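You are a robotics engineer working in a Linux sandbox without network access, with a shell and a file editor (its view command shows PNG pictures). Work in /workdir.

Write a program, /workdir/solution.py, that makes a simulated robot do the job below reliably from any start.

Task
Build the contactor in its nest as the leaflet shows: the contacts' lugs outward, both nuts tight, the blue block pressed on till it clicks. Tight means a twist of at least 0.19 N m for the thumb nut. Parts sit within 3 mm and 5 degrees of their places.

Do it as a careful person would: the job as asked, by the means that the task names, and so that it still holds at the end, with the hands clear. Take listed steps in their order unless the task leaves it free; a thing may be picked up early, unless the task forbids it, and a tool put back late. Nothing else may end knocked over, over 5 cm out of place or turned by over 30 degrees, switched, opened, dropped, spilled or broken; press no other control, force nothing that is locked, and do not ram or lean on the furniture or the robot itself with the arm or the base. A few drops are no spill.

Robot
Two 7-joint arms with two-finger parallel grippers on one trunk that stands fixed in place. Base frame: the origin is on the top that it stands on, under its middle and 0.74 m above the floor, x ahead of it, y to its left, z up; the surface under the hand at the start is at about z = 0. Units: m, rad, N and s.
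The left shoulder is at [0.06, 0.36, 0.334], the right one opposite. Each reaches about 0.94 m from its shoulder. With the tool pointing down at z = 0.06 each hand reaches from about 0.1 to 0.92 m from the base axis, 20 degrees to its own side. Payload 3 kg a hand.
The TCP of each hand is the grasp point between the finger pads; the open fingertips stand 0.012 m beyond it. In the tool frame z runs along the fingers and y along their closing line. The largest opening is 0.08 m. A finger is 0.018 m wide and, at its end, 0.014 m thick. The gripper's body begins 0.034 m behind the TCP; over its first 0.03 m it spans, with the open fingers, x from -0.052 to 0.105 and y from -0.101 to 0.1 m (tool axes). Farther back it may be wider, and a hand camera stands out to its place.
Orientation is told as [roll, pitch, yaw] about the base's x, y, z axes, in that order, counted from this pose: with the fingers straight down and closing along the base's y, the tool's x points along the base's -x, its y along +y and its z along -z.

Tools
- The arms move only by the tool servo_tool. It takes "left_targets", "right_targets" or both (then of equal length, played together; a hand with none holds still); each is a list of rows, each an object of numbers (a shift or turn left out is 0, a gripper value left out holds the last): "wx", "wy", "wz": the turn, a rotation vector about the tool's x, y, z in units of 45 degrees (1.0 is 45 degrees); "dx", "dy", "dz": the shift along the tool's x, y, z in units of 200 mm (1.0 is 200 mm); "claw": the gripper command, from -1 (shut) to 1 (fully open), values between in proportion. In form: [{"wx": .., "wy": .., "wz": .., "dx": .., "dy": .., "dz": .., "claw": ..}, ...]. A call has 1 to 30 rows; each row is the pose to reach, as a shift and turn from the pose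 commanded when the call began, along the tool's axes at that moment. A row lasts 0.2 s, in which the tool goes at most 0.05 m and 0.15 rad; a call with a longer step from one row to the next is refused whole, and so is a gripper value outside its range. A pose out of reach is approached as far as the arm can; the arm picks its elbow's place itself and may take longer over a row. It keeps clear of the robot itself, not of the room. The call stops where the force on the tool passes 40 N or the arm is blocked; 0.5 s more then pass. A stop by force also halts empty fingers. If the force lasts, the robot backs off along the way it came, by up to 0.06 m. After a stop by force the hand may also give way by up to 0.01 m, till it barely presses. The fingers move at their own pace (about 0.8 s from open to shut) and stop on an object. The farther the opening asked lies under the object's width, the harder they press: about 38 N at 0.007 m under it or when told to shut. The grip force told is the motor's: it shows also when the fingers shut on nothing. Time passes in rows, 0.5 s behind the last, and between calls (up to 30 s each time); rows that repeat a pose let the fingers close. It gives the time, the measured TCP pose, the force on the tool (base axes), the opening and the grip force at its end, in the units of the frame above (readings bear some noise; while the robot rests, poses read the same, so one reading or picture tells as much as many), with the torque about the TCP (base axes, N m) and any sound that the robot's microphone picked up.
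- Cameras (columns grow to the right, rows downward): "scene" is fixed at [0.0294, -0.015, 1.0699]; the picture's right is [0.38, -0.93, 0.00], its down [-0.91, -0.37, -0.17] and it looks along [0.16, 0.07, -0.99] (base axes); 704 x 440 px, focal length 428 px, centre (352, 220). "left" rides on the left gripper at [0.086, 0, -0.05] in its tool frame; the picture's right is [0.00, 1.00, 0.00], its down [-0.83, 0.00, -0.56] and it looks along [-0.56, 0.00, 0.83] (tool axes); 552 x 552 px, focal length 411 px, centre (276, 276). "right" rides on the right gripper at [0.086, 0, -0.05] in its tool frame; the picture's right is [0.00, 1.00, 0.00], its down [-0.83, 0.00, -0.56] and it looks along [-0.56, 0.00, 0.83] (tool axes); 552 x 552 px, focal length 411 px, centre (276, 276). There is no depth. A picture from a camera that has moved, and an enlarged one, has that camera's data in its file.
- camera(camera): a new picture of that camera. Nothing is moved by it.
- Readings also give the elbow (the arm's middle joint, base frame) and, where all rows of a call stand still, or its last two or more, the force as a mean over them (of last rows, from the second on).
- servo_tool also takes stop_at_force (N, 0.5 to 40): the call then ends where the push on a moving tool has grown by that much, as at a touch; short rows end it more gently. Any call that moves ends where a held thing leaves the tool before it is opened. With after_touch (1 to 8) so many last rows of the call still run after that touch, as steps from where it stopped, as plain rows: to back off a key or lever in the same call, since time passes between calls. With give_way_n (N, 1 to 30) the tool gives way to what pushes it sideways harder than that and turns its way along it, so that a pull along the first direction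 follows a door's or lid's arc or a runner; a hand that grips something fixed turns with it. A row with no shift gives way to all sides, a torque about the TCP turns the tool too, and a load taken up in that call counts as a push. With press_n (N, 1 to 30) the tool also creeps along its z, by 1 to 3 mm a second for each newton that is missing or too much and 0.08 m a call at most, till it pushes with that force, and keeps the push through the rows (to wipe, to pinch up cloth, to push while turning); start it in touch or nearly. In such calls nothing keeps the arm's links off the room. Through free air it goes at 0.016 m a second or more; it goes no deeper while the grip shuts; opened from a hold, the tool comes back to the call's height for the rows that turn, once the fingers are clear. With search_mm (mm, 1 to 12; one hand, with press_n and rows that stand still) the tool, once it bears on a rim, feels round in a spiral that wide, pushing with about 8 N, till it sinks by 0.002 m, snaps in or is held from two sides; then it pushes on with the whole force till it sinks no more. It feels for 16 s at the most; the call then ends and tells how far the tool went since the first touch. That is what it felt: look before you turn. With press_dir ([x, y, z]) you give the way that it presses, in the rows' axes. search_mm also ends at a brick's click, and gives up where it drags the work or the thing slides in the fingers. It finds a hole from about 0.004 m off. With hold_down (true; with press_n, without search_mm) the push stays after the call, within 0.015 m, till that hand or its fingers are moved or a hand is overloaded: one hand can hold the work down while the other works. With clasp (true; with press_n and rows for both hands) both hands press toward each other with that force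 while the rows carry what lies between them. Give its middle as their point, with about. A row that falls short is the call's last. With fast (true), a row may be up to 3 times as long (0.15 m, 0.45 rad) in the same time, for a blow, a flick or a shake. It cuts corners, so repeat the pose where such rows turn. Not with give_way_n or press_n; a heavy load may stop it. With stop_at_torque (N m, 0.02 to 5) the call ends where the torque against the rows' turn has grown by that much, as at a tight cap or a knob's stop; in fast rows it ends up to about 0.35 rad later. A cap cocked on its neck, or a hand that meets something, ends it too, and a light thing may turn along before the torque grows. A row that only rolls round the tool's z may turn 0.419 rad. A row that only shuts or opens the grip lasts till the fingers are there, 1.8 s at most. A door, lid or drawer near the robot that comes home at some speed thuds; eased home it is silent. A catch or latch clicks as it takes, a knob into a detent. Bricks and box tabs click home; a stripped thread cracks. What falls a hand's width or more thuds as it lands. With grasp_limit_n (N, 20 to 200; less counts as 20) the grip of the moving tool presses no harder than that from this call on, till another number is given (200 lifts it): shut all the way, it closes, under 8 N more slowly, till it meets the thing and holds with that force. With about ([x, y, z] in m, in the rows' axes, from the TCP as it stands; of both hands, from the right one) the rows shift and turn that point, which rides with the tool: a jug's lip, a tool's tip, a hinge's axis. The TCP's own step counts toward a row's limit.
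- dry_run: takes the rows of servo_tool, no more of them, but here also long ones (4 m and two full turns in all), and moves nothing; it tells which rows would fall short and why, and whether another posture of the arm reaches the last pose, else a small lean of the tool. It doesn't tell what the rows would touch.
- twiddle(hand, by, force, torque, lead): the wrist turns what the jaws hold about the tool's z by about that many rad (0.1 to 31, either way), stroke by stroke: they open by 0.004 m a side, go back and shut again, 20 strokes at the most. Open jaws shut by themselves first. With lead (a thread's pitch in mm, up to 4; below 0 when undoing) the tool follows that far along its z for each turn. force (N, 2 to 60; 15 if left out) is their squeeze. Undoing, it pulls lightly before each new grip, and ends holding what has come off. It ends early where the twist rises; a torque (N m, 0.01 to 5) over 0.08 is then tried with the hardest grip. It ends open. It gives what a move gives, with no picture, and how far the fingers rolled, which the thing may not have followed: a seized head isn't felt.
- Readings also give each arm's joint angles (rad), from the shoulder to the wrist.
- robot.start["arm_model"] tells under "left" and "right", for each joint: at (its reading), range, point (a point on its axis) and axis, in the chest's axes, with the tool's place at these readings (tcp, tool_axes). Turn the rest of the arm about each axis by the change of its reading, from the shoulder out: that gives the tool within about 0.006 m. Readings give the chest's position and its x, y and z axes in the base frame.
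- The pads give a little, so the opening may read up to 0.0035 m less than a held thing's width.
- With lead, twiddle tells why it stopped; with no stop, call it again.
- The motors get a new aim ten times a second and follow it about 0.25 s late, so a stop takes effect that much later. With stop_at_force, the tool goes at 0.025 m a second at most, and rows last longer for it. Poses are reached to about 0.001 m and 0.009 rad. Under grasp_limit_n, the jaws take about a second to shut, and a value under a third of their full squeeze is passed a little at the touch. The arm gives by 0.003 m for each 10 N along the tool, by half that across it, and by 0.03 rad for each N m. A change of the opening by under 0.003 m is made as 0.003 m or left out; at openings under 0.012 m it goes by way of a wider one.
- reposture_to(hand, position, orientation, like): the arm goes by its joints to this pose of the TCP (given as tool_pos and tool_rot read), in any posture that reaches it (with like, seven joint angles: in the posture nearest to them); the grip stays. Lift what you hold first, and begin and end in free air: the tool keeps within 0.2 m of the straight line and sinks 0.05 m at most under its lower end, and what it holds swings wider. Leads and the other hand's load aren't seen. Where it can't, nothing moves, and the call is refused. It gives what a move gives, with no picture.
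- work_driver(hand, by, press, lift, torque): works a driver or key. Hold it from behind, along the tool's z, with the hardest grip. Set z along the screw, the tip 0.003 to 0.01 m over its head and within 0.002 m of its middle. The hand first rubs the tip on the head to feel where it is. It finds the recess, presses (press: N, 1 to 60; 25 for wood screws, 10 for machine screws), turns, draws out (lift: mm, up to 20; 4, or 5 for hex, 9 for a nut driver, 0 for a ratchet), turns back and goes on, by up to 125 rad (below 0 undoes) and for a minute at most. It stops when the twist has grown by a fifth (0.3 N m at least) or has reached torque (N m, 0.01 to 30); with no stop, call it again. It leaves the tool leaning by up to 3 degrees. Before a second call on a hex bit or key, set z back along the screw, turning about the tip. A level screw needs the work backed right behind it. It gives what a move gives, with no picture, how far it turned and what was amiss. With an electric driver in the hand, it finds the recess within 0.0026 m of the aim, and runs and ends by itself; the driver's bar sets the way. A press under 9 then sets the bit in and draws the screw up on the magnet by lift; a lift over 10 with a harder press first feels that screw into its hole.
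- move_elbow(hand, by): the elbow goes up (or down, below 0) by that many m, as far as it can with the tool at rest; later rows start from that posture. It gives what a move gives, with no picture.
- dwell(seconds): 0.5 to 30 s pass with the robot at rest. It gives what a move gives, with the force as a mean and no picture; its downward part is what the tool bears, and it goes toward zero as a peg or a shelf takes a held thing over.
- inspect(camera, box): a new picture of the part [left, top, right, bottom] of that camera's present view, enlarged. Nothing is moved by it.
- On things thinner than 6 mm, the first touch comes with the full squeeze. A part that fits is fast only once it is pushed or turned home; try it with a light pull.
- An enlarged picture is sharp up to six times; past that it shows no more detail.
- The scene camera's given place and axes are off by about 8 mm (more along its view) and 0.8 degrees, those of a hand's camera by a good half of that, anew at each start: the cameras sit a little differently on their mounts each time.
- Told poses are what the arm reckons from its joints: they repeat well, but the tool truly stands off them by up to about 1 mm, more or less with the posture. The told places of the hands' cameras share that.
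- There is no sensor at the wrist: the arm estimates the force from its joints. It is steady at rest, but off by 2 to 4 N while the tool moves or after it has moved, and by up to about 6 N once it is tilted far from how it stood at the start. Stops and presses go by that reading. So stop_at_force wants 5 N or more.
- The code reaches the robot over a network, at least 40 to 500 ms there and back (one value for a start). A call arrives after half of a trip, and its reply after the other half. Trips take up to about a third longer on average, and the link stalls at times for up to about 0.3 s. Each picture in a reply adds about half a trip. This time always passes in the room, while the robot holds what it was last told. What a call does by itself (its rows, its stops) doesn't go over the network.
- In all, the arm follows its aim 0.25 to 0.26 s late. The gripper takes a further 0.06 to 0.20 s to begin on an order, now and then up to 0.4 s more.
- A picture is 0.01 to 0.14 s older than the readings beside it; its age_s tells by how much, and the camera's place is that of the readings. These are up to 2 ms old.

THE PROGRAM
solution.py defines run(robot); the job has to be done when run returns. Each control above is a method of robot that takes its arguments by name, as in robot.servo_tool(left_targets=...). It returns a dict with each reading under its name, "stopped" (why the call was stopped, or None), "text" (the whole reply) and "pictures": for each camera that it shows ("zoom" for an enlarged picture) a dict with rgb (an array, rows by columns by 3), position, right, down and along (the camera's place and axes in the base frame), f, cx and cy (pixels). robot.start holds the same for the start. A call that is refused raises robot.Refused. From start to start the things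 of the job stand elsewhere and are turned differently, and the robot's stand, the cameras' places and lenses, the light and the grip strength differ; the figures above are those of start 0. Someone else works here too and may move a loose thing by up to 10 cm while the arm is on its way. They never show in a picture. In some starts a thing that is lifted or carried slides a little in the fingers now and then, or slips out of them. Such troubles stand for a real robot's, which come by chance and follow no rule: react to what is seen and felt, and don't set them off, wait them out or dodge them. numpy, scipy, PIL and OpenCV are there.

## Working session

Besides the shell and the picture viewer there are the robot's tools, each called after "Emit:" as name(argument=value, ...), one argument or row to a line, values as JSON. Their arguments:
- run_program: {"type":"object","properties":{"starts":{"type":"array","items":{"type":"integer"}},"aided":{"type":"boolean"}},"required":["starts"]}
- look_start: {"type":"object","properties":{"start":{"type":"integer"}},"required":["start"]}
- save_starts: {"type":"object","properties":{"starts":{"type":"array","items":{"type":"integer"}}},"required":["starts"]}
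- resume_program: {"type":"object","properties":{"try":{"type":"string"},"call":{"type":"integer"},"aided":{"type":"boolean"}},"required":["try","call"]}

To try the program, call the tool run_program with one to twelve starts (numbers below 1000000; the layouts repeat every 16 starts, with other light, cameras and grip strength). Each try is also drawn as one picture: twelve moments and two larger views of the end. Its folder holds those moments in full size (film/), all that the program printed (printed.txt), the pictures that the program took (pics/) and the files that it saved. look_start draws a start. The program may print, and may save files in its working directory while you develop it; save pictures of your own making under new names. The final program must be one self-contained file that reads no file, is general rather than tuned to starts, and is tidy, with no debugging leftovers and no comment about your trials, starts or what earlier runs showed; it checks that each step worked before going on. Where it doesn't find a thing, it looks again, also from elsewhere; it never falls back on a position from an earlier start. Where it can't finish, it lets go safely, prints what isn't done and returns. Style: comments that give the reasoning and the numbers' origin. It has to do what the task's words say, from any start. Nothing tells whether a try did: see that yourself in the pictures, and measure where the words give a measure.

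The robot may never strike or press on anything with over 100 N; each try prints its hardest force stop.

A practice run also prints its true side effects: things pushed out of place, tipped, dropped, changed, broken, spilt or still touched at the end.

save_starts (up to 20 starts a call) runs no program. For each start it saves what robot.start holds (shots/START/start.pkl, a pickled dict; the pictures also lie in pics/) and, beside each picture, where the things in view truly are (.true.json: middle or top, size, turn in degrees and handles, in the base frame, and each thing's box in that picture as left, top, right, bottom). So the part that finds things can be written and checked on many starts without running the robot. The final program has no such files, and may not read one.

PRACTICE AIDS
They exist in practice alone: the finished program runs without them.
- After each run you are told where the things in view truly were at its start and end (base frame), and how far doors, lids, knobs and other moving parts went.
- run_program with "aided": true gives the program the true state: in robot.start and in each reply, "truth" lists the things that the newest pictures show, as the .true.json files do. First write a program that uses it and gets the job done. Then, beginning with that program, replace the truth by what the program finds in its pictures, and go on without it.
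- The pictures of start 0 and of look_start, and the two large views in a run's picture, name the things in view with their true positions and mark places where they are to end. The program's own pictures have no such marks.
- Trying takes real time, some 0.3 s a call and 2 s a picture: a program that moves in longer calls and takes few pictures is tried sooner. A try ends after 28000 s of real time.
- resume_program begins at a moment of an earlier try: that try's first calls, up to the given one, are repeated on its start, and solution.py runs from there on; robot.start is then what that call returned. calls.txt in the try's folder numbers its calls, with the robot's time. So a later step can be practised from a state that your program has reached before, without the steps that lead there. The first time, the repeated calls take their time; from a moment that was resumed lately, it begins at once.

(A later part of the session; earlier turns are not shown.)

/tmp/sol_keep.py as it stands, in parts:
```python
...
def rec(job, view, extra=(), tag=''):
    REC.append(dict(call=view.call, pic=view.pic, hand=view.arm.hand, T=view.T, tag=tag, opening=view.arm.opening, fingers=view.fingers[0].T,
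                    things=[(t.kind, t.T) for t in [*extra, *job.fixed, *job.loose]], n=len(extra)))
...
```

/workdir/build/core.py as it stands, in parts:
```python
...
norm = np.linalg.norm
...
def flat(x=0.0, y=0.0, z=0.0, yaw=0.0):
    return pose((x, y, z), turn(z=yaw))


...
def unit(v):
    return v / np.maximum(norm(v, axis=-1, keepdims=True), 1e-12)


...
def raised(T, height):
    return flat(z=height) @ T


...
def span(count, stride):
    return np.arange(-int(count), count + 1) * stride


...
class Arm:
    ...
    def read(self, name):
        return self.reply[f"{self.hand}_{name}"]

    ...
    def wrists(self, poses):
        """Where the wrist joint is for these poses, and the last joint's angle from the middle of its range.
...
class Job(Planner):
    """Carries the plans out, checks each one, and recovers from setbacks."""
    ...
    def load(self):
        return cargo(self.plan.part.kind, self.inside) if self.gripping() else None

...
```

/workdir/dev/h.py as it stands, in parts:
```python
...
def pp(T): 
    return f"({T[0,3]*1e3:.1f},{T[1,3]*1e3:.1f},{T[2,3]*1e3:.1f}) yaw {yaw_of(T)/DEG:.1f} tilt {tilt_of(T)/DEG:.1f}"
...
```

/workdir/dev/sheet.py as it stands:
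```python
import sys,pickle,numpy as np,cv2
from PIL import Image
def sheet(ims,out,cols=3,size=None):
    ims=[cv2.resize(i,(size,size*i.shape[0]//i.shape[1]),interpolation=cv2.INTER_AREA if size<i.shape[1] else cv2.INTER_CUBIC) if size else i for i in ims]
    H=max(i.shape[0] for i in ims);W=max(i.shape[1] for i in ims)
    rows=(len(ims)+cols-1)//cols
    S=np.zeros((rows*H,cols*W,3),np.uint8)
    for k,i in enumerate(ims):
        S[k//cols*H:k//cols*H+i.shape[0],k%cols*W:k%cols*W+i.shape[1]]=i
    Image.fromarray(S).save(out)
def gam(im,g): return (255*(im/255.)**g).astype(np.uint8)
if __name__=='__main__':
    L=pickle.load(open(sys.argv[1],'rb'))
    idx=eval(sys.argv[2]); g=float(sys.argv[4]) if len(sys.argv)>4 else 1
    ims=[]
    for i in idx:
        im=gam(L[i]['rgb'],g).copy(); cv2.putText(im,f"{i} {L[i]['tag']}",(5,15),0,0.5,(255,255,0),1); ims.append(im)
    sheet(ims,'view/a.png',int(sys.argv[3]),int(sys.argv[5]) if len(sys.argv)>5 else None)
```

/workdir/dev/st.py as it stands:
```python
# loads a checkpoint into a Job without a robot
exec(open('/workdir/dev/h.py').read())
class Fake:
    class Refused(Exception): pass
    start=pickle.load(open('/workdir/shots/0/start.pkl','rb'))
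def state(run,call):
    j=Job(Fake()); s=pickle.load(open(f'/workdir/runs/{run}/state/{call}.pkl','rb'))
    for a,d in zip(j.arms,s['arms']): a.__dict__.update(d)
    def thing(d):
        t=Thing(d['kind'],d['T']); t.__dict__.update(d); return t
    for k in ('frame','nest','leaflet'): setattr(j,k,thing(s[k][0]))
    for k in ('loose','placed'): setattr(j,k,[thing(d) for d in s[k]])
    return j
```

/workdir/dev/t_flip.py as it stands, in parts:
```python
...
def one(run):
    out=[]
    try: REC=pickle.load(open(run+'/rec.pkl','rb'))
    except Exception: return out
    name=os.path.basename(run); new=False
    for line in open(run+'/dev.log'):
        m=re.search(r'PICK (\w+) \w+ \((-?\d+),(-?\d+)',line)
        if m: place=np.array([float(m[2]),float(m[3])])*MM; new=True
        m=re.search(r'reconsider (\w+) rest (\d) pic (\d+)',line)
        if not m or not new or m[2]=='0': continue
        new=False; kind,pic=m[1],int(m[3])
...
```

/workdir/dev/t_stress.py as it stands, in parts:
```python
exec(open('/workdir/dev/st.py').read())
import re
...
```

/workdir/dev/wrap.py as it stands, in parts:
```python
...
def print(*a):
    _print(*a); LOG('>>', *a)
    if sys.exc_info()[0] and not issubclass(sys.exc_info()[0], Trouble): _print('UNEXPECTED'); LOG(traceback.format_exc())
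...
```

```bash
cd /workdir && sed -n 330,600p src/90_job.py
```

```text
    def lower(self, plan, goal):
        """Goes down toward the seat by touch; gives how far the part is then seen to be over it."""
        step = STEP_OF[plan.part.kind]
        # The carrier rocks on its spring too lightly to be felt.  So a bridge first goes
        # just past its post's tip, and only goes on if the carrier is seen to have stayed put.
        rocks = step.base == "carrier"
        lowest = plan.drop or -1 * MM
        for height in ((step.entry - 4) * MM, lowest) if rocks else (lowest,):
            stopped = plan.arm.feel(raised(goal, height))
            view, now, wanted = self.compare(plan)
            around = [*self.assembly, Thing(step.kind, now @ self.inside)]
            if rocks and support(view, self.base_of(plan), around) < 0.45:
                return step.entry * MM
            if stopped:
                break
        return self.offset(now, wanted)[2]

    def insert(self, plan):
        """Brings the held part onto its seat, till it is there by touch and by sight."""
        arm, step = plan.arm, STEP_OF[plan.part.kind]
        over = (step.entry + 2.5) * MM
        # A nut rests on the first turn of the thread, 4.5 mm up; the block on its catch, 1 mm up.
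        enough = {"nut": 7, "block": 2.5}.get(step.kind, 1.5) * MM + plan.drop
        for number, shift in enumerate(SHIFTS):
            goal = self.line_up(plan, ([] if number else [over + 5 * MM]) + [over] * 4, shift)
            left = self.lower(plan, goal)
            if left >= enough and step.kind in SNUG:
                arm.grope()
                left = self.offset(*self.compare(plan)[1:])[2]
            if left < enough:
                return
            arm.rise(goal[2, 3] + over - arm.aim[2, 3], 5 * MM)
        raise Trouble(f"the {step.kind} stops {left / MM:.0f} mm over its seat")

    def sitting(self, plan, view, heights):
        """For a part that was let go at its seat: its support and pose at each of these heights (mm)."""
        kind = plan.part.kind
        self.register(view, [Thing(kind, self.seat_of(plan))])
        # Its pin or walls leave a part about 0.6 mm of play.
        freedom, found = spread(0.6, 0.6, 0.3, 0.7, 0.7, 2 * bool(PERIODS[kind])), []
        for height in heights:
            part = Thing(kind, raised(self.seat_of(plan), height * MM))
            poses = part.T @ lattice(span(1, 0.8), span(1, 0.8), 0, 0, 0, 0)
            found.append(best_fit(view, part, poses, freedom, self.assembly, 0.5, 3))
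        return found

    def centre_on_nut(self, plan):
        """Sets the open fingers level with the nut again, and round its axis; gives its height over the seat."""
        arm = plan.arm
        for _ in range(3):
            view = arm.look()
            sureness, T = max(self.sitting(plan, view, range(7)), key=rating_of)
            if sureness > 0.5:
                hand = arm.seen(view)
                arm.move([arm.corrected(hand, flat(*T[:2, 3], T[2, 3] + plan.grip.T[2, 3], yaw_of(hand)))])
                return T[2, 3] - plan.target[2, 3]
            # The wrist turns toward the middle of its range, for a look from another side.
            arm.move([arm.aim @ flat(yaw=-0.7 * arm.side * np.sign(arm.wrists(arm.aim[None])[1][0]))])
        raise Trouble("a nut is not to be seen on its stud")

    def run_down(self, plan):
        """Runs the nut down its stud with a light twist."""
        arm, off_centre, self.inside = plan.arm, abs(self.inside[0, 3]), None
        if off_centre > 1.5 * MM:
            arm.grip(plan.grip.opening)
            self.centre_on_nut(plan)
        for _ in range(10):     # the thread takes 35 rad, and a call ends after some 15
            bound = arm.screw(31, 0.08, 15)
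            down = self.centre_on_nut(plan) < 2 * MM
            if bound and down:
                return
            if bound:           # it has caught askew
                arm.screw(-4, 0.3, 60)
        raise Trouble("a nut does not run down its stud")

    def tighten(self, plan):
        """Twists with the hardest grip till the wrist has twice felt well over the 0.19 N m asked."""
        felt = 0
        # The pads slip near 0.4 N m; a weak grip may have to do with less than 0.3.
        for torque in (0.3, 0.3, 0.3, 0.3, 0.26, 0.26, 0.26, 0.23, 0.23, 0.23):
            felt += plan.arm.screw(2, torque, 60)
            if felt == 2:
                return
            self.centre_on_nut(plan)
        raise Trouble("a nut does not get tight")

    def fasten(self, plan):
        try:
            self.run_down(plan)
            self.tighten(plan)
        except SETBACKS as trouble:     # a nut that is on its thread cannot be lifted off for a new start
            raise DeadEnd(trouble) from None

    def press(self, plan):
        """Presses the block on till it is heard to click; a push fit takes 30 N at the most."""
        for force in (20, 30):
            if not plan.arm.clicked():
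                plan.arm.push(force)
        if not plan.arm.clicked():
            raise Trouble("the block does not click")

    def check(self, plan, done):
        """Books a part that has left the fingers, if it is seen to sit and nothing else is to be done to it.

        One that hangs higher on its pin, or is not fastened, is loose again.
        """
        arm, kind, perched = plan.arm, plan.part.kind, []
        view = arm.look()
        for roll in (0.6, -1.2, 2, None):
            (sureness, T), *higher = found = self.sitting(plan, view, (0, 3.5, 6, 9, 12))
            perched.append(max(higher if done else found, key=rating_of))
            # The spring's bright wire shows its edges poorly.
            if done and sureness > max(0.45 if kind == "spring" else 0.55, perched[-1][0] - 0.05):
                part = Thing(kind, T)
                part.seat = plan.target
                self.placed.append(part)
                return True
            if roll:
                view = self.look_from(arm, round_about(plan.target[:3, 3], yaw_of(arm.aim) + roll, 0.18)) or arm.look()
        sureness, T = max(perched, key=rating_of)
        if sureness > 0.55:
            self.loose.append(Thing(kind, T))
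        return False

    def build_in(self, plan):
        kind = plan.part.kind
        self.bring(plan)
        plan.arm.sounds.clear()
        self.insert(plan)
        if kind == "nut":
            self.fasten(plan)
        if kind == "block":
            self.press(plan)
        self.let_go(plan)
        if not self.check(plan, True):
            raise (DeadEnd if kind in FASTENED else Trouble)(f"the {kind} is not to be seen sitting in its place")

    # -- the order of work

    def carry_out(self, plan):
        self.plan = plan
        self.misses += 1
        if self.approach(plan):
            self.grasp(plan)
            if plan.drop is None:
                self.set_down(plan)
            else:
                self.build_in(plan)
        else:
            self.failures[plan.arm, plan.grip.T.tobytes()] += 0.3
        self.plan = None

    def put_back(self):
        """Sets the held part down on the nearest free spot."""
        arm, kind, relief = self.plan.arm, self.plan.part.kind, self.relief()
        spots = free_spots(relief, kind, arm.aim[:3, 3], self.shunned)
        rated = ((cost, plan) for cost, _, plan in set_downs(relief, self.plan, spots))
        for plan in cheapest(itertools.islice(rated, 60)):
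            way = relief.route(arm, arm.aim, offer(plan), self.load())
            if way and arm.can([*thinned(way), plan.target @ plan.grip.T]):
                return self.set_down(plan)
        self.park(arm, self.load())     # from its plain posture, the arm may do better at the next try
        raise Trouble(f"there is no spot to set the {kind} down")

    def back_off(self):
        """Takes the hand up clear after a setback; fingers that hold nothing open first."""
        arm = self.plan.arm
        if not self.gripping():
            self.inside = None
            arm.grip(max(arm.opening, release(self.plan.grip)))
        if not attempt(arm.rise, max(0.0, (0.17 if self.at_frame(arm.aim[:3, 3]) else 0.07) - arm.aim[2, 3]), 0.01):
            self.park(arm, self.load())

    def recover(self):
        """Frees the hand after a setback, and finds the part again."""
        plan, arm, place = self.plan, self.plan.arm, self.plan.arm.aim[:3, 3]
        self.failures[arm, plan.grip.T.tobytes()] += 1
        if self.misses:
            self.shunned.append((plan.part.T[:3, 3], 0.07))
        over_seat = self.inside is not None and plan.drop is not None and norm((arm.aim - offer(plan))[:2, 3]) < 0.03
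        self.back_off()
        if self.gripping():
            self.put_back()
        elif not (over_seat and self.check(plan, plan.part.kind not in FASTENED)):
            self.loose = [part for part in self.loose if part is not plan.part]
            self.find_again(plan.part.kind, place)
        self.plan = None

    def next_plan(self, step):
        """The next thing to do toward a step: to build a part in, to fetch one nearer, or to make room."""
        for arm in self.arms:
            swing, _, roll, *_ = np.abs(arm.read("joint angles"))
            if swing > 2 or roll > 1.3:     # the elbow has drifted aside
                self.park(arm)
        vanished, self.vanished = self.vanished, {}
        for kind, place in vanished.items():
            if kind in self.missing():      # wherever it is now, no hand must come down on it
                self.find_again(kind, place)
        if not any(part.kind == step.kind for part in self.loose) and not self.search([step.kind], STATIONS):
            self.find_again(step.kind, self.frame.middle())
        # First to go are parts that lie on others, and those that the contactor will hem in.
        plan = self.freeing_plan([part for part in self.loose if part.propped() and part.kind != step.kind])
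        if not plan and not self.placed:
            plan = first(self.fetch_plan(part, grips) for part in self.loose if self.hemmed_in(part))
        parts = [part for part in self.loose if part.kind == step.kind]
        if not parts:
            raise DeadEnd(f"no further {step.kind} is to be seen")
        parts = [part for part in parts if part.propped()] or parts
        if not plan and self.misses > 2:    # something hinders the way from here, so a part is moved elsewhere
            plan = self.freeing_plan(parts)
        plan = plan or self.seating_plan(parts) or self.freeing_plan(parts)
        if not plan:        # they are looked for anew, in case they were misjudged
            self.loose = [part for part in self.loose if part not in parts]
            self.find_again(step.kind, parts[0].middle())
            raise Trouble(f"no {step.kind} can be taken from where it lies")
        return plan

    def advance(self, step):
        if self.plan:       # the last one was broken off
            self.recover()
        else:
            self.carry_out(self.next_plan(step))

    def add_part(self, step):
        """Works till one more part of this step sits."""
        count, setbacks = len(self.placed), 0
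        for _ in range(40):
            setbacks += not attempt(self.advance, step)
            if len(self.placed) > count:
                return
            if setbacks > 7:
                break
        raise Trouble(f"no further {step.kind} could be built in")

    def work(self):
        if not any(attempt(self.take_stock) for _ in range(3)):
            raise Trouble("the bench could not be surveyed")
        for step in STEPS:
            while self.open_seats(step):
                self.add_part(step)

    def withdraw(self):
        """Leaves nothing in the fingers, and takes both hands clear."""
        if self.plan:
            with suppress(*SETBACKS):
                self.back_off()
                if self.gripping():
                    self.put_back()
        if self.gripping():     # it found no free spot: the part is lowered till it rests, where the hand is
            with suppress(*SETBACKS):
                self.plan.arm.feel(raised(self.plan.arm.aim, -self.plan.arm.aim[2, 3]), 5 * MM)
            with suppress(*SETBACKS):
                self.plan.arm.grip(release(self.plan.grip))
        for arm in self.arms:
            with suppress(*SETBACKS):
                self.park(arm)


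def run(robot):
    job = Job(robot)
    try:
        job.work()
        print("The contactor is built.")
    except Trouble as trouble:
        left = ", ".join(f"{count} x {kind}" for kind, count in job.wanted().items())
        print(f"Not finished: {trouble}.  Not built in: {left}.")
    job.withdraw()
```

```bash
cd /workdir && ls runs/063_start150 runs/062_start150 && python3 - <<'E'
import pickle, numpy as np
s=pickle.load(open('runs/063_start150/s.pkl','rb'))
print(type(s), list(s.keys()) if isinstance(s,dict) else len(s))
print(s.get('text','')[:2500] if isinstance(s,dict) else '')
st=pickle.load(open('shots/0/start.pkl','rb'))
import json
print(json.dumps(st['arm_model'],indent=0)[:3500].replace('\n',' '))
E
grep -n -i "block\|lean" runs/062_start150/calls.txt | head; grep -n -i "block\|lean" runs/062_start165/calls.txt | head; cat runs/062_start165/printed.txt
```

```text
runs/062_start150:
calls.txt
film
film.png
pics
printed.txt
solution.py

runs/063_start150:
calls.txt
film
film.png
pics
printed.txt
s.pkl
solution.py
<class 'dict'> ['stopped', 'text', 'time', 'left_tool_pos', 'left_tool_rot', 'left_wrist_force', 'left_ft_torque', 'left_opening', 'left_grasp_force', 'left_joint angles', 'left_elbow', 'right_tool_pos', 'right_tool_rot', 'right_wrist_force', 'right_ft_torque', 'right_opening', 'right_grasp_force', 'right_joint angles', 'right_elbow', "left joints allow a turn about the tool's z of", 'the left forearm leant on something, up to 12 N', 'chest position', 'chest axes', 'stops so far', 'stopped in row 27 (right hand)', 'arm_model']
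time: 645.6
left_tool_pos: [0.2335, -0.3222, 0.149]
left_tool_rot: [-0.014, -0.002, -2.817]
left_wrist_force: [-1.0, -0.5, -0.4]
left_ft_torque: [-0.21, -0.15, -0.21]
left_opening: 0.0563
left_grasp_force: 0.1
left_joint angles: [0.668, 0.922, 0.876, 1.499, -0.754, 1.098, -1.107]
left_elbow: [0.243, 0.1351, 0.483]
right_tool_pos: [0.4001, -0.3802, 0.6796]
right_tool_rot: [0.002, -0.003, 0.0]
right_wrist_force: [0.2, -1.7, 1.6]
right_ft_torque: [-0.04, 0.04, 0.01]
right_opening: 0.0132
right_grasp_force: 0.0
right_joint angles: [-0.072, -0.456, 0.007, 1.604, 0.005, 1.988, -0.065]
right_elbow: [-0.0049, -0.3549, 0.654]
left joints allow a turn about the tool's z of: [2.618, 0.0]
the left forearm leant on something, up to 12 N
chest position: [0.0001, -0.0, 0.334]
chest axes: [[1.0, 0.0, 0.0], [0.0, 1.0, 0.0], [0.0, 0.0, 1.0]]
stops so far: 1
stopped in row 27 (right hand): the arm was blocked; the commanded pose is now the measured one
{ "left": { "at": [ 0.0178, -0.09844, -0.01972, 2.11482, -0.00244, 1.12504, -0.00087 ], "range": [ [ -2.86234, 2.86234 ], [ -1.72788, 1.72788 ], [ -2.86234, 2.86234 ], [ 0.10472, 3.03687 ], [ -2.86234, 2.86234 ], [ -0.57596, 3.12414 ], [ -3.64774, 2.07694 ] ], "point": [ [ 0.06, 0.36, 0.0 ], [ 0.06, 0.36, 0.0 ], [ 0.0289, 0.3606, 0.3145 ], [ 0.111, 0.3607, 0.3226 ], [ 0.4931, 0.3612, 0.2315 ], [ 0.4931, 0.3612, 0.2315 ], [ 0.5811, 0.3613, 0.1246 ] ], "axis": [ [ 0.0, 0.0, -1.0 ], [ 0.0178, 0.9998, 0.0 ], [ 0.0983, -0.0018, -0.9952 ], [ -0.0018, 1.0, -0.0019 ], [ -0.9023, -0.0008, 0.431 ], [ -0.0007, 1.0, 0.0002 ], [ -0.0001, -0.0002, 1.0 ] ], "slides": [ false, false, false, false, false, false, false ], "tcp": [ 0.5811, 0.3613, 0.0246 ], "tool_axes": [ [ -1.0, 0.0001, -0.0001 ], [ 0.0001, 1.0, 0.0002 ], [ 0.0001, 0.0002, -1.0 ] ] }, "right":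 { "at": [ 0.0918, -0.07714, 0.29147, 2.31012, 0.02775, 0.90565, 0.3653 ], "range": [ [ -2.86234, 2.86234 ], [ -1.72788, 1.72788 ], [ -2.86234, 2.86234 ], [ 0.10472, 3.03687 ], [ -2.86234, 2.86234 ], [ -0.57596, 3.12414 ], [ -3.64774, 2.07694 ] ], "point": [ [ 0.06, -0.36, 0.0 ], [ 0.06, -0.36, 0.0 ], [ 0.0358, -0.3622, 0.3151 ], [ 0.112, -0.3314, 0.3212 ], [ 0.441, -0.2032, 0.149 ], [ 0.441, -0.2032, 0.149 ], [ 0.5232, -0.1718, 0.042 ] ], "axis": [ [ 0.0, 0.0, 1.0 ], [ -0.0917, 0.9958, 0.0 ], [ -0.0767, -0.0071, 0.997 ], [ -0.3731, 0.9275, -0.0221 ], [ 0.7349, 0.2809, -0.6173 ], [ -0.3573, 0.934, -0.0004 ], [ 0.0001, -0.0004, -1.0 ] ], "slides": [ false, false, false, false, false, false, false ], "tcp": [ 0.5232, -0.1718, -0.058 ], "tool_axes": [ [ -1.0, -0.0001, -0.0001 ], [ -0.0001, 1.0, -0.0004 ], [ 0.0001, -0.0004, -1.0 ] ] } }
Setback: the right arm stopped on its way: stopped in row 4 (right hand): the arm was blocked (arm near the robot's body); the commanded pose is now the measured one
The contactor is built.
```

```bash
cd /workdir && cat dev/h.py | head -30; ls runs/063_start150/pics; ls runs | tr '\n' ' ' | cut -c1-3000; python3 - <<'E'
import pickle, numpy as np
from scipy.spatial.transform import Rotation as R
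s=pickle.load(open('runs/063_start150/s.pkl','rb'))
st=pickle.load(open('shots/0/start.pkl','rb'))
def fk(hand,q):
    m=st['arm_model'][hand]; P=np.array(m['point']+[m['tcp']]); A=np.array(m['axis'])
    for i in range(7):
        r=R.from_rotvec(A[i]*(q[i]-m['at'][i]))
        P[i+1:]=r.apply(P[i+1:]-P[i])+P[i]; A[i+1:]=r.apply(A[i+1:]) if i<6 else A[i+1:]
    return P+[0,0,0.334],A
np.set_printoptions(precision=3,suppress=True)
for h in('left','right'):
    P,A=fk(h,s[h+'_joint angles']); print(h); print(np.c_[P[:7],A]); print(P[7])
E
```

```text
# dev helper: loads the current sources
import glob,sys,pickle,json,time,os
sys.path.insert(0,'/workdir/dev')
for _f in sorted(glob.glob('/workdir/src/*.py')): exec(compile(open(_f).read(),_f,'exec'))
from sheet import sheet,gam
from PIL import Image
np.set_printoptions(precision=3,suppress=True,linewidth=200)
def loadpic(path):
    p=json.load(open(path[:-4]+'.json')); p['rgb']=np.array(Image.open(path).convert('RGB')); return p
def draw(view,things,others=(),im=None,k=1,col=(255,0,255)):
    if im is None: im=cv2.resize(gam(view.rgb,0.7),None,fx=k,fy=k,interpolation=cv2.INTER_CUBIC)
    for t in things:
        keep=view.visible(t,[*things,*others])
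        if len(keep):
            px=view.measure(t,keep,1)[1]
            for p in ((px+0.5)*k-0.5).round().astype(int):
                if 0<=p[0]<im.shape[1] and 0<=p[1]<im.shape[0]: im[p[1],p[0]]=col
    return im
def pp(T): 
    return f"({T[0,3]*1e3:.1f},{T[1,3]*1e3:.1f},{T[2,3]*1e3:.1f}) yaw {yaw_of(T)/DEG:.1f} tilt {tilt_of(T)/DEG:.1f}"
def recview(run,r):
    fs=sorted(glob.glob(f'{run}/pics/*.png'),key=lambda f:int(os.path.basename(f).split('_')[0]))
    c=[loadpic(fs[i]) for i in (r['pic'],r['pic']-2,r['pic']-3) if 0<=i<len(fs)]
    v=View(min(c,key=lambda p:norm(np.array(p['position'])-r['T'][:3,3]))); v.T=r['T']
    v.fingers=[Thing('fingers',r['fingers'],None,finger_shape(round(r['opening'])))]; return v
def f6(T): return ' '.join(f'{v:.1f}' for v in untwist(T) / spread(1, 1, 1, 1, 1, 1))
488_scene.json
488_scene.png
002_start1 003_start7 004_start7 005_start7 006_start7 007_start9 008_start7 009_start12 009_start5 009_start6 010_start7 011_start7 012_start7 013_start7 014_start7 015_start7 016_start0 016_start2 017_start0 017_start2 018_start2 019_start2 020_start1 020_start14 020_start3 020_start4 020_start5 020_start6 020_start7 020_start8 021_start7 022_start3 023_start1 023_start3 023_start4 024_start1 024_start14 024_start3 024_start4 024_start5 024_start6 024_start7 024_start8 025_start4 026_start4 027_start0 027_start10 027_start11 027_start12 027_start13 027_start14 027_start15 027_start2 027_start4 027_start6 027_start7 027_start9 028_start13 028_start15 028_start2 028_start9 029_start15 030_start17 030_start18 030_start19 030_start21 030_start24 030_start28 030_start29 030_start30 030_start31 031_start17 032_start16 032_start20 032_start22 032_start23 032_start25 032_start26 032_start27 032_start34 032_start37 033_start0 033_start10 033_start11 033_start3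 033_start6 033_start9 034_start33 034_start35 034_start36 034_start39 034_start40 034_start44 034_start46 034_start50 034_start53 035_start44 036_start44 037_start44 038_start38 038_start41 038_start42 038_start43 038_start45 038_start47 038_start48 038_start60 038_start76 039_start41 040_start41 041_start32 041_start49 041_start51 041_start52 041_start55 041_start56 041_start62 041_start66 041_start69 042_start55 043_start54 043_start57 043_start58 043_start59 043_start61 043_start63 043_start70 043_start71 043_start87 044_start64 044_start65 044_start67 044_start68 044_start72 044_start78 044_start82 044_start85 044_start92 045_start92 046_start100 046_start101 046_start102 046_start103 046_start96 046_start97 046_start98 046_start99 047_start104 047_start105 047_start106 047_start107 047_start108 047_start109 047_start110 047_start111 047_start117 048_start108 049_start108 050_start108 051_start105 051_start108 051_start117 051_start121 051_start124 051_start133 052_start112 052_start113 052_start114 052_start115 052_start116 052_start118 052_start119 052_start120 052_start121 053_start122 053_start123 053_start125 053_start126 053_start127 053_start137 053_start140 053_start149 053_start156 054_start123 055_start123 056_start123 057_start123 058_start129 058_start131 058_start132 058_start133 058_start135 058_start138 058_start139 058_start141 058_start143 059_start135 060_start128 060_start130 060_start134 060_start135 060_start136 060_start142 060_start149 060_start151 060_start155 061_start145 061_start147 061_start148 061_start153 061_start154 061_start157 061_start159 061_start167 061_start172 062_start144 062_start146 062_start150 062_start152 062_start158 062_start165 062_start171 062_start74 062_start77 063_start150 
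left
[[ 0.06   0.36   0.334  0.     0.    -1.   ]
 [ 0.06   0.36   0.334  0.619  0.785  0.   ]
 [ 0.258  0.204  0.525 -0.626  0.494 -0.604]
 [ 0.243  0.135  0.483  0.761  0.215 -0.612]
 [ 0.247 -0.237  0.357  0.127  0.876  0.465]
 [ 0.247 -0.237  0.357  0.99  -0.139 -0.009]
 [ 0.234 -0.323  0.249  0.007 -0.012  1.   ]]
[ 0.234 -0.322  0.149]
right
[[ 0.06  -0.36   0.334  0.     0.     1.   ]
 [ 0.06  -0.36   0.334  0.072  0.997  0.   ]
 [-0.079 -0.35   0.618 -0.439  0.032  0.898]
 [-0.005 -0.355  0.654  0.066  0.998 -0.003]
 [ 0.311 -0.375  0.887  0.91  -0.059  0.41 ]
 [ 0.311 -0.375  0.887  0.064  0.998  0.001]
 [ 0.399 -0.38   0.78   0.006  0.001 -1.   ]]
[ 0.4  -0.38  0.68]
```

View /workdir/runs/063_start150/pics/488_scene.png

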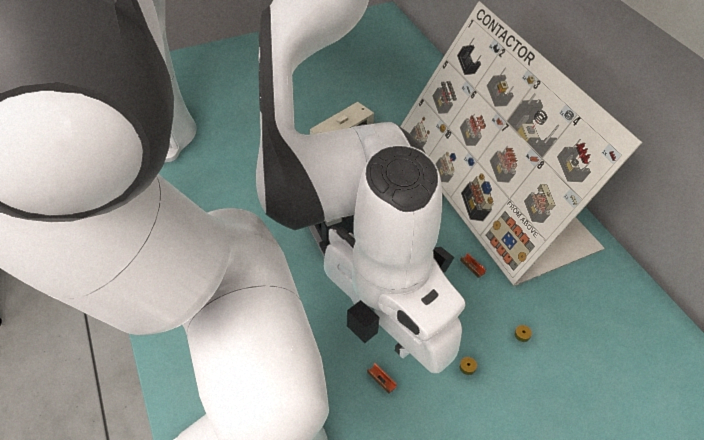

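```bash
cd /workdir && cat runs/062_start150/printed.txt; sed -n 432,470p runs/062_start150/calls.txt | cut -c1-160; cat /tmp/tl.py; ls runs/063_start150/film
```

```text
Setback: the left arm stopped on its way: stopped in row 27 (right hand): the arm was blocked; the commanded pose is now the measured one
Setback: the left arm stopped on its way: stopped in row 4 (left hand): the arm was blocked (forearm on the other arm); the commanded pose is now the measured one
Setback: the left arm stopped on its way: stopped in row 3 (left hand): the arm was blocked (arm near the other arm); the commanded pose is now the measured one
Setback: the left arm stopped on its way: stopped in row 4 (left hand): the arm was blocked (arm near the other arm); the commanded pose is now the measured one
The contactor is built.
432 627.2 s dry_run
433 633.9 s servo_tool
434 634.9 s servo_tool
435 636.6 s servo_tool
436 638.0 s reposture_to
437 638.3 s dry_run
438 638.6 s dry_run
439 645.6 s servo_tool
440 646.6 s servo_tool
441 646.9 s dry_run
442 648.0 s servo_tool
443 648.4 s dry_run
444 648.7 s dry_run
445 650.1 s servo_tool
446 651.0 s servo_tool
447 651.3 s dry_run
448 652.5 s servo_tool
449 654.2 s servo_tool
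450 654.6 s dry_run
451 654.8 s dry_run
452 656.2 s servo_tool
453 657.1 s servo_tool
454 657.6 s dry_run
455 658.7 s servo_tool
456 659.1 s dry_run
457 659.3 s dry_run
458 660.7 s servo_tool
459 661.6 s servo_tool
460 661.9 s dry_run
461 663.1 s servo_tool
462 663.4 s dry_run
463 663.7 s dry_run
464 666.5 s servo_tool
465 666.8 s camera
466 668.0 s dry_run
467 668.3 s dry_run
468 675.1 s servo_tool
469 675.4 s camera
470 678.5 s servo_tool
import glob,json,os,sys,numpy as np
run=sys.argv[1]
calls=[l.split() for l in open(run+'/calls.txt')]
fs=sorted([f for f in glob.glob(run+'/pics/*.json') if not os.path.basename(f).startswith('000') and 'true' not in f],key=lambda f:int(os.path.basename(f).split('_')[0]))
cams=[c for c in calls if c[3] in('camera','inspect')]
print(len(fs),len(cams))
prev=0;out=[]
for c,f in zip(cams,fs):
    d=json.load(open(f)); n=int(c[0]); between=''.join({'servo_tool':'s','dry_run':'d','reposture_to':'R','twiddle':'t'}.get(k[3],'?') for k in calls[prev:n-1]); prev=n
    if c[3]=='camera' and (len(between)>3): print(c[0],c[1],os.path.basename(f)[:-5],np.round(np.array(d['position'])*1000).astype(int),between)
00_0s.png
01_25s.png
02_59s.png
03_86s.png
04_125s.png
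05_156s.png
06_220s.png
07_273s.png
08_339s.png
09_426s.png
10_592s.png
11_646s.png
```

```bash
cd /workdir && cat > dev/t_partner.py <<'E'
exec(open('/workdir/dev/st.py').read())
j=Job(Fake())
def room(arm,poses):
    wr=arm.wrists(poses)[0]
    across=unit(np.cross(poses[:,:3,2],wr-poses[:,:3,3]))
    pts=np.array([wr+a*across for a in span(2,0.04)]+[poses[:,:3,3]+poses[:,:3,2]*h for h in (0.13,0.19,0.25)])
    other=np.array([arm.shoulder*(1,-1,1)+(0,y,0) for y in span(2,0.0375)])
    d=norm(pts[:,:,None]-other,axis=3).min(2)
    return d[:5].min(0),d[5:].min(0),norm(wr-arm.shoulder*(1,-1,1),axis=1)
a=j.arms[0]
T=flat(0.2335,-0.322,0.149,-2.817+np.pi); print('hit',room(a,T[None]))
seen=set();out=[]
for run in sorted(glob.glob('runs/0[4-6]*_start*')):
    if not os.path.exists(run+'/rec.pkl'): continue
    try: R=pickle.load(open(run+'/rec.pkl','rb'))
    except Exception as e: continue
    for r in R:
        arm=j.arms[r['hand']=='right']; T=r['fingers']
        poses=np.array([raised(T,h) for h in np.arange(0,0.2,0.02)])
        w,f,c=room(arm,poses)
        if min(w.min(),f.min())<0.19: out.append((round(w.min(),3),round(f.min(),3),round(w[0],3),round(c.min(),3),run[5:],int(run.split('start')[1])%16,r['call'],r['hand'],r['tag'],r['things'][0][0] if r['n'] else '',pp(T)))
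for o in sorted(out):
    k=(o[5],o[7],o[8],o[9],round(o[0],2))
    if k in seen: continue
    seen.add(k); print(*o)
E
python3 dev/t_partner.py | head -70
```

```text
hit (array([0.082]), array([0.173]), array([0.197]))
0.066 0.139 0.066 0.186 060_start135 7 915 left note  (242.6,-322.1,171.5) yaw -19.0 tilt 15.2
0.067 0.163 0.091 0.181 041_start66 2 280 right note  (223.9,334.8,67.0) yaw 20.9 tilt 0.4
0.071 0.168 0.122 0.184 041_start66 2 288 right held rail (227.2,334.8,28.1) yaw 20.4 tilt 0.1
0.072 0.168 0.126 0.184 043_start87 7 722 left held block (228.7,-334.7,24.0) yaw -21.5 tilt 0.2
0.074 0.173 0.096 0.183 051_start124 12 184 right note  (233.8,342.4,66.8) yaw -9.9 tilt 0.4
0.076 0.173 0.112 0.188 043_start71 7 867 left note  (232.7,-333.7,44.3) yaw -21.8 tilt 0.1
0.076 0.173 0.127 0.188 043_start71 7 872 left held block (232.7,-334.0,24.8) yaw -21.3 tilt 0.1
0.076 0.174 0.119 0.185 051_start124 12 189 right held coil (232.3,340.4,34.3) yaw -10.4 tilt 0.4
0.081 0.176 0.102 0.196 043_start70 6 457 left note  (235.9,-323.5,65.0) yaw 19.0 tilt 0.1
0.083 0.144 0.103 0.203 043_start59 11 519 left note  (204.2,-286.0,66.1) yaw 56.3 tilt 0.2
0.084 0.178 0.138 0.199 043_start54 6 460 left held bridge (238.1,-320.1,16.6) yaw 18.5 tilt 0.2
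0.085 0.146 0.138 0.206 058_start139 11 543 left held bridge (205.3,-284.3,17.7) yaw 56.6 tilt 0.3
0.086 0.146 0.131 0.207 058_start139 11 538 left note  (205.1,-282.4,28.3) yaw 56.6 tilt 0.3
0.086 0.175 0.086 0.2 043_start71 7 860 left note  (234.6,-318.2,154.3) yaw -17.3 tilt 0.0
0.086 0.179 0.139 0.202 060_start134 6 462 left held bridge (238.3,-320.3,17.3) yaw 18.5 tilt 0.6
0.087 0.149 0.139 0.208 060_start155 11 565 left held bridge (208.9,-283.4,17.7) yaw 56.6 tilt 0.1
0.088 0.139 0.108 0.208 044_start92 12 714 left note  (198.8,-276.1,65.9) yaw 0.1 tilt 0.1
0.088 0.182 0.11 0.204 051_start105 9 535 left note  (242.4,-317.0,61.4) yaw 38.5 tilt 0.2
0.089 0.137 0.14 0.208 044_start92 12 719 left held nut (196.9,-275.6,18.0) yaw 0.1 tilt 0.0
0.09 0.165 0.133 0.212 043_start58 10 222 right held rail (225.7,288.8,29.0) yaw 26.8 tilt 0.2
0.091 0.188 0.141 0.203 043_start57 9 554 left held nut (246.8,-324.4,17.9) yaw 40.0 tilt 0.5
0.092 0.167 0.111 0.214 043_start58 10 216 right note  (227.8,288.2,65.1) yaw 26.8 tilt 0.1
0.095 0.144 0.113 0.215 041_start62 14 631 left note  (203.8,-270.3,65.9) yaw 39.9 tilt 0.2
0.096 0.164 0.114 0.219 060_start136 8 681 left note  (223.8,-278.9,66.7) yaw 17.9 tilt 0.2
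0.098 0.147 0.147 0.218 041_start62 14 636 left held nut (205.6,-267.9,17.3) yaw 40.0 tilt 0.2
0.1 0.199 0.116 0.19 043_start87 7 300 right note  (259.8,373.1,68.4) yaw 0.5 tilt 0.3
0.1 0.2 0.141 0.191 060_start135 7 452 right held rail (259.9,373.7,28.4) yaw 0.4 tilt 0.0
0.101 0.16 0.177 0.216 058_start131 3 78 left held contact (328.8,-236.0,43.0) yaw 30.2 tilt 30.3
0.101 0.16 0.177 0.216 058_start131 3 78 left note  (328.8,-236.0,43.0) yaw 30.2 tilt 30.3
0.101 0.171 0.144 0.224 060_start136 8 689 left held block (229.9,-277.6,23.8) yaw 17.4 tilt 0.6
0.102 0.135 0.145 0.219 041_start32 0 477 left held contact (193.5,-258.3,24.1) yaw 58.5 tilt 0.2
0.103 0.122 0.21 0.194 041_start66 2 224 left note  (374.1,-319.6,71.6) yaw 0.3 tilt 50.0
0.103 0.136 0.12 0.22 041_start32 0 472 left note  (193.8,-257.4,65.3) yaw 58.4 tilt 0.2
0.105 0.12 0.216 0.192 041_start66 2 219 left held carrier (371.6,-321.0,58.0) yaw 0.1 tilt 49.9
0.106 0.133 0.122 0.222 044_start64 0 417 left note  (190.9,-254.0,66.4) yaw 58.5 tilt 0.3
0.106 0.169 0.106 0.229 060_start135 7 373 left note  (271.0,-241.6,171.5) yaw 25.9 tilt 15.2
0.106 0.197 0.126 0.225 041_start56 8 233 right note  (256.8,299.3,58.0) yaw -59.9 tilt 0.1
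0.106 0.197 0.144 0.224 041_start56 8 238 right held carrier (256.9,299.2,29.0) yaw -59.9 tilt 0.1
0.106 0.2 0.126 0.222 058_start132 4 121 right note  (259.2,305.4,58.0) yaw -74.3 tilt 0.2
0.106 0.201 0.144 0.223 058_start132 4 126 right held carrier (260.7,305.9,29.3) yaw -74.3 tilt 0.2
0.107 0.152 0.153 0.228 058_start131 3 468 left held bridge (209.2,-257.9,17.2) yaw 27.6 tilt 0.0
0.108 0.139 0.149 0.226 060_start128 0 397 left held contact (194.9,-253.4,24.3) yaw 59.1 tilt 0.3
0.108 0.15 0.124 0.228 044_start67 3 453 left note  (206.6,-255.7,65.7) yaw 27.7 tilt 0.2
0.108 0.207 0.124 0.189 041_start49 1 278 right note  (267.3,401.0,66.5) yaw -85.2 tilt 0.1
0.109 0.113 0.128 0.22 041_start62 14 102 right note  (202.9,201.8,66.5) yaw -59.9 tilt 14.9
0.109 0.115 0.158 0.22 041_start62 14 107 right held bridge (203.7,200.3,19.5) yaw -59.9 tilt 15.2
0.109 0.209 0.125 0.199 044_start82 2 339 left note  (268.4,-371.9,65.3) yaw 102.2 tilt 0.3
0.109 0.21 0.15 0.198 041_start66 2 448 left held contact (269.1,-374.3,24.0) yaw 101.9 tilt 0.2
0.111 0.21 0.149 0.191 041_start49 1 286 right held rail (270.2,403.8,28.0) yaw -84.7 tilt 0.1
0.115 0.183 0.131 0.239 058_start132 4 547 left note  (242.7,-264.6,65.2) yaw 108.0 tilt 0.3
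0.116 0.216 0.131 0.227 043_start63 15 401 left note  (275.7,-319.5,66.5) yaw 25.7 tilt 0.3
0.117 0.155 0.152 0.238 043_start57 9 461 left note  (209.4,-246.0,29.8) yaw 20.6 tilt 0.3
0.118 0.154 0.162 0.238 043_start57 9 466 left held bridge (209.7,-244.8,16.5) yaw 20.6 tilt 0.2
0.118 0.218 0.157 0.227 043_start63 15 409 left held contact (279.2,-322.1,23.5) yaw 25.2 tilt 0.2
0.119 0.185 0.161 0.242 058_start132 4 552 left held bridge (243.6,-262.6,17.7) yaw 107.5 tilt 0.3
0.119 0.202 0.162 0.241 060_start130 2 524 left held bridge (261.9,-279.1,16.9) yaw 59.9 tilt 0.1
0.119 0.203 0.134 0.241 060_start130 2 519 left note  (262.7,-279.8,66.4) yaw 59.4 tilt 0.1
0.119 0.22 0.134 0.229 043_start59 11 284 right note  (280.3,319.8,67.1) yaw 0.3 tilt 0.1
0.119 0.22 0.155 0.207 051_start108 12 307 right held rail (281.3,375.2,27.8) yaw 1.0 tilt 0.3
0.119 0.22 0.155 0.228 043_start59 11 289 right held rail (279.8,321.0,28.0) yaw 0.2 tilt 0.1
0.119 0.221 0.134 0.207 051_start124 12 300 right note  (281.5,375.0,65.7) yaw 1.5 tilt 0.3
0.119 0.221 0.135 0.214 044_start67 3 330 left note  (281.8,-355.3,64.3) yaw 67.6 tilt 0.3
0.12 0.19 0.12 0.244 060_start149 5 832 left reg nut (248.7,-259.8,127.5) yaw 39.6 tilt 0.8
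0.12 0.19 0.12 0.244 060_start149 5 832 left sits nut (248.7,-259.8,127.5) yaw 39.6 tilt 0.8
0.121 0.211 0.156 0.24 044_start78 14 187 right held carrier (271.1,289.6,28.1) yaw -114.6 tilt 0.1
0.121 0.223 0.136 0.211 043_start63 15 175 right note  (283.7,368.8,65.2) yaw -97.0 tilt 0.3
0.121 0.223 0.158 0.215 044_start67 3 335 left held contact (282.2,-356.2,24.0) yaw 67.6 tilt 0.4
0.122 0.186 0.213 0.218 051_start133 5 218 right note  (376.3,145.3,62.6) yaw -50.2 tilt 54.8
0.122 0.189 0.122 0.245 060_start149 5 818 left held nut (248.2,-261.3,151.3) yaw 50.8 tilt 0.2Traceback (most recent call last):
  File "/workdir/dev/t_partner.py", line 25, in <module>
    seen.add(k); print(*o)
                 ~~~~~^^^^
BrokenPipeError: [Errno 32] Broken pipe
```

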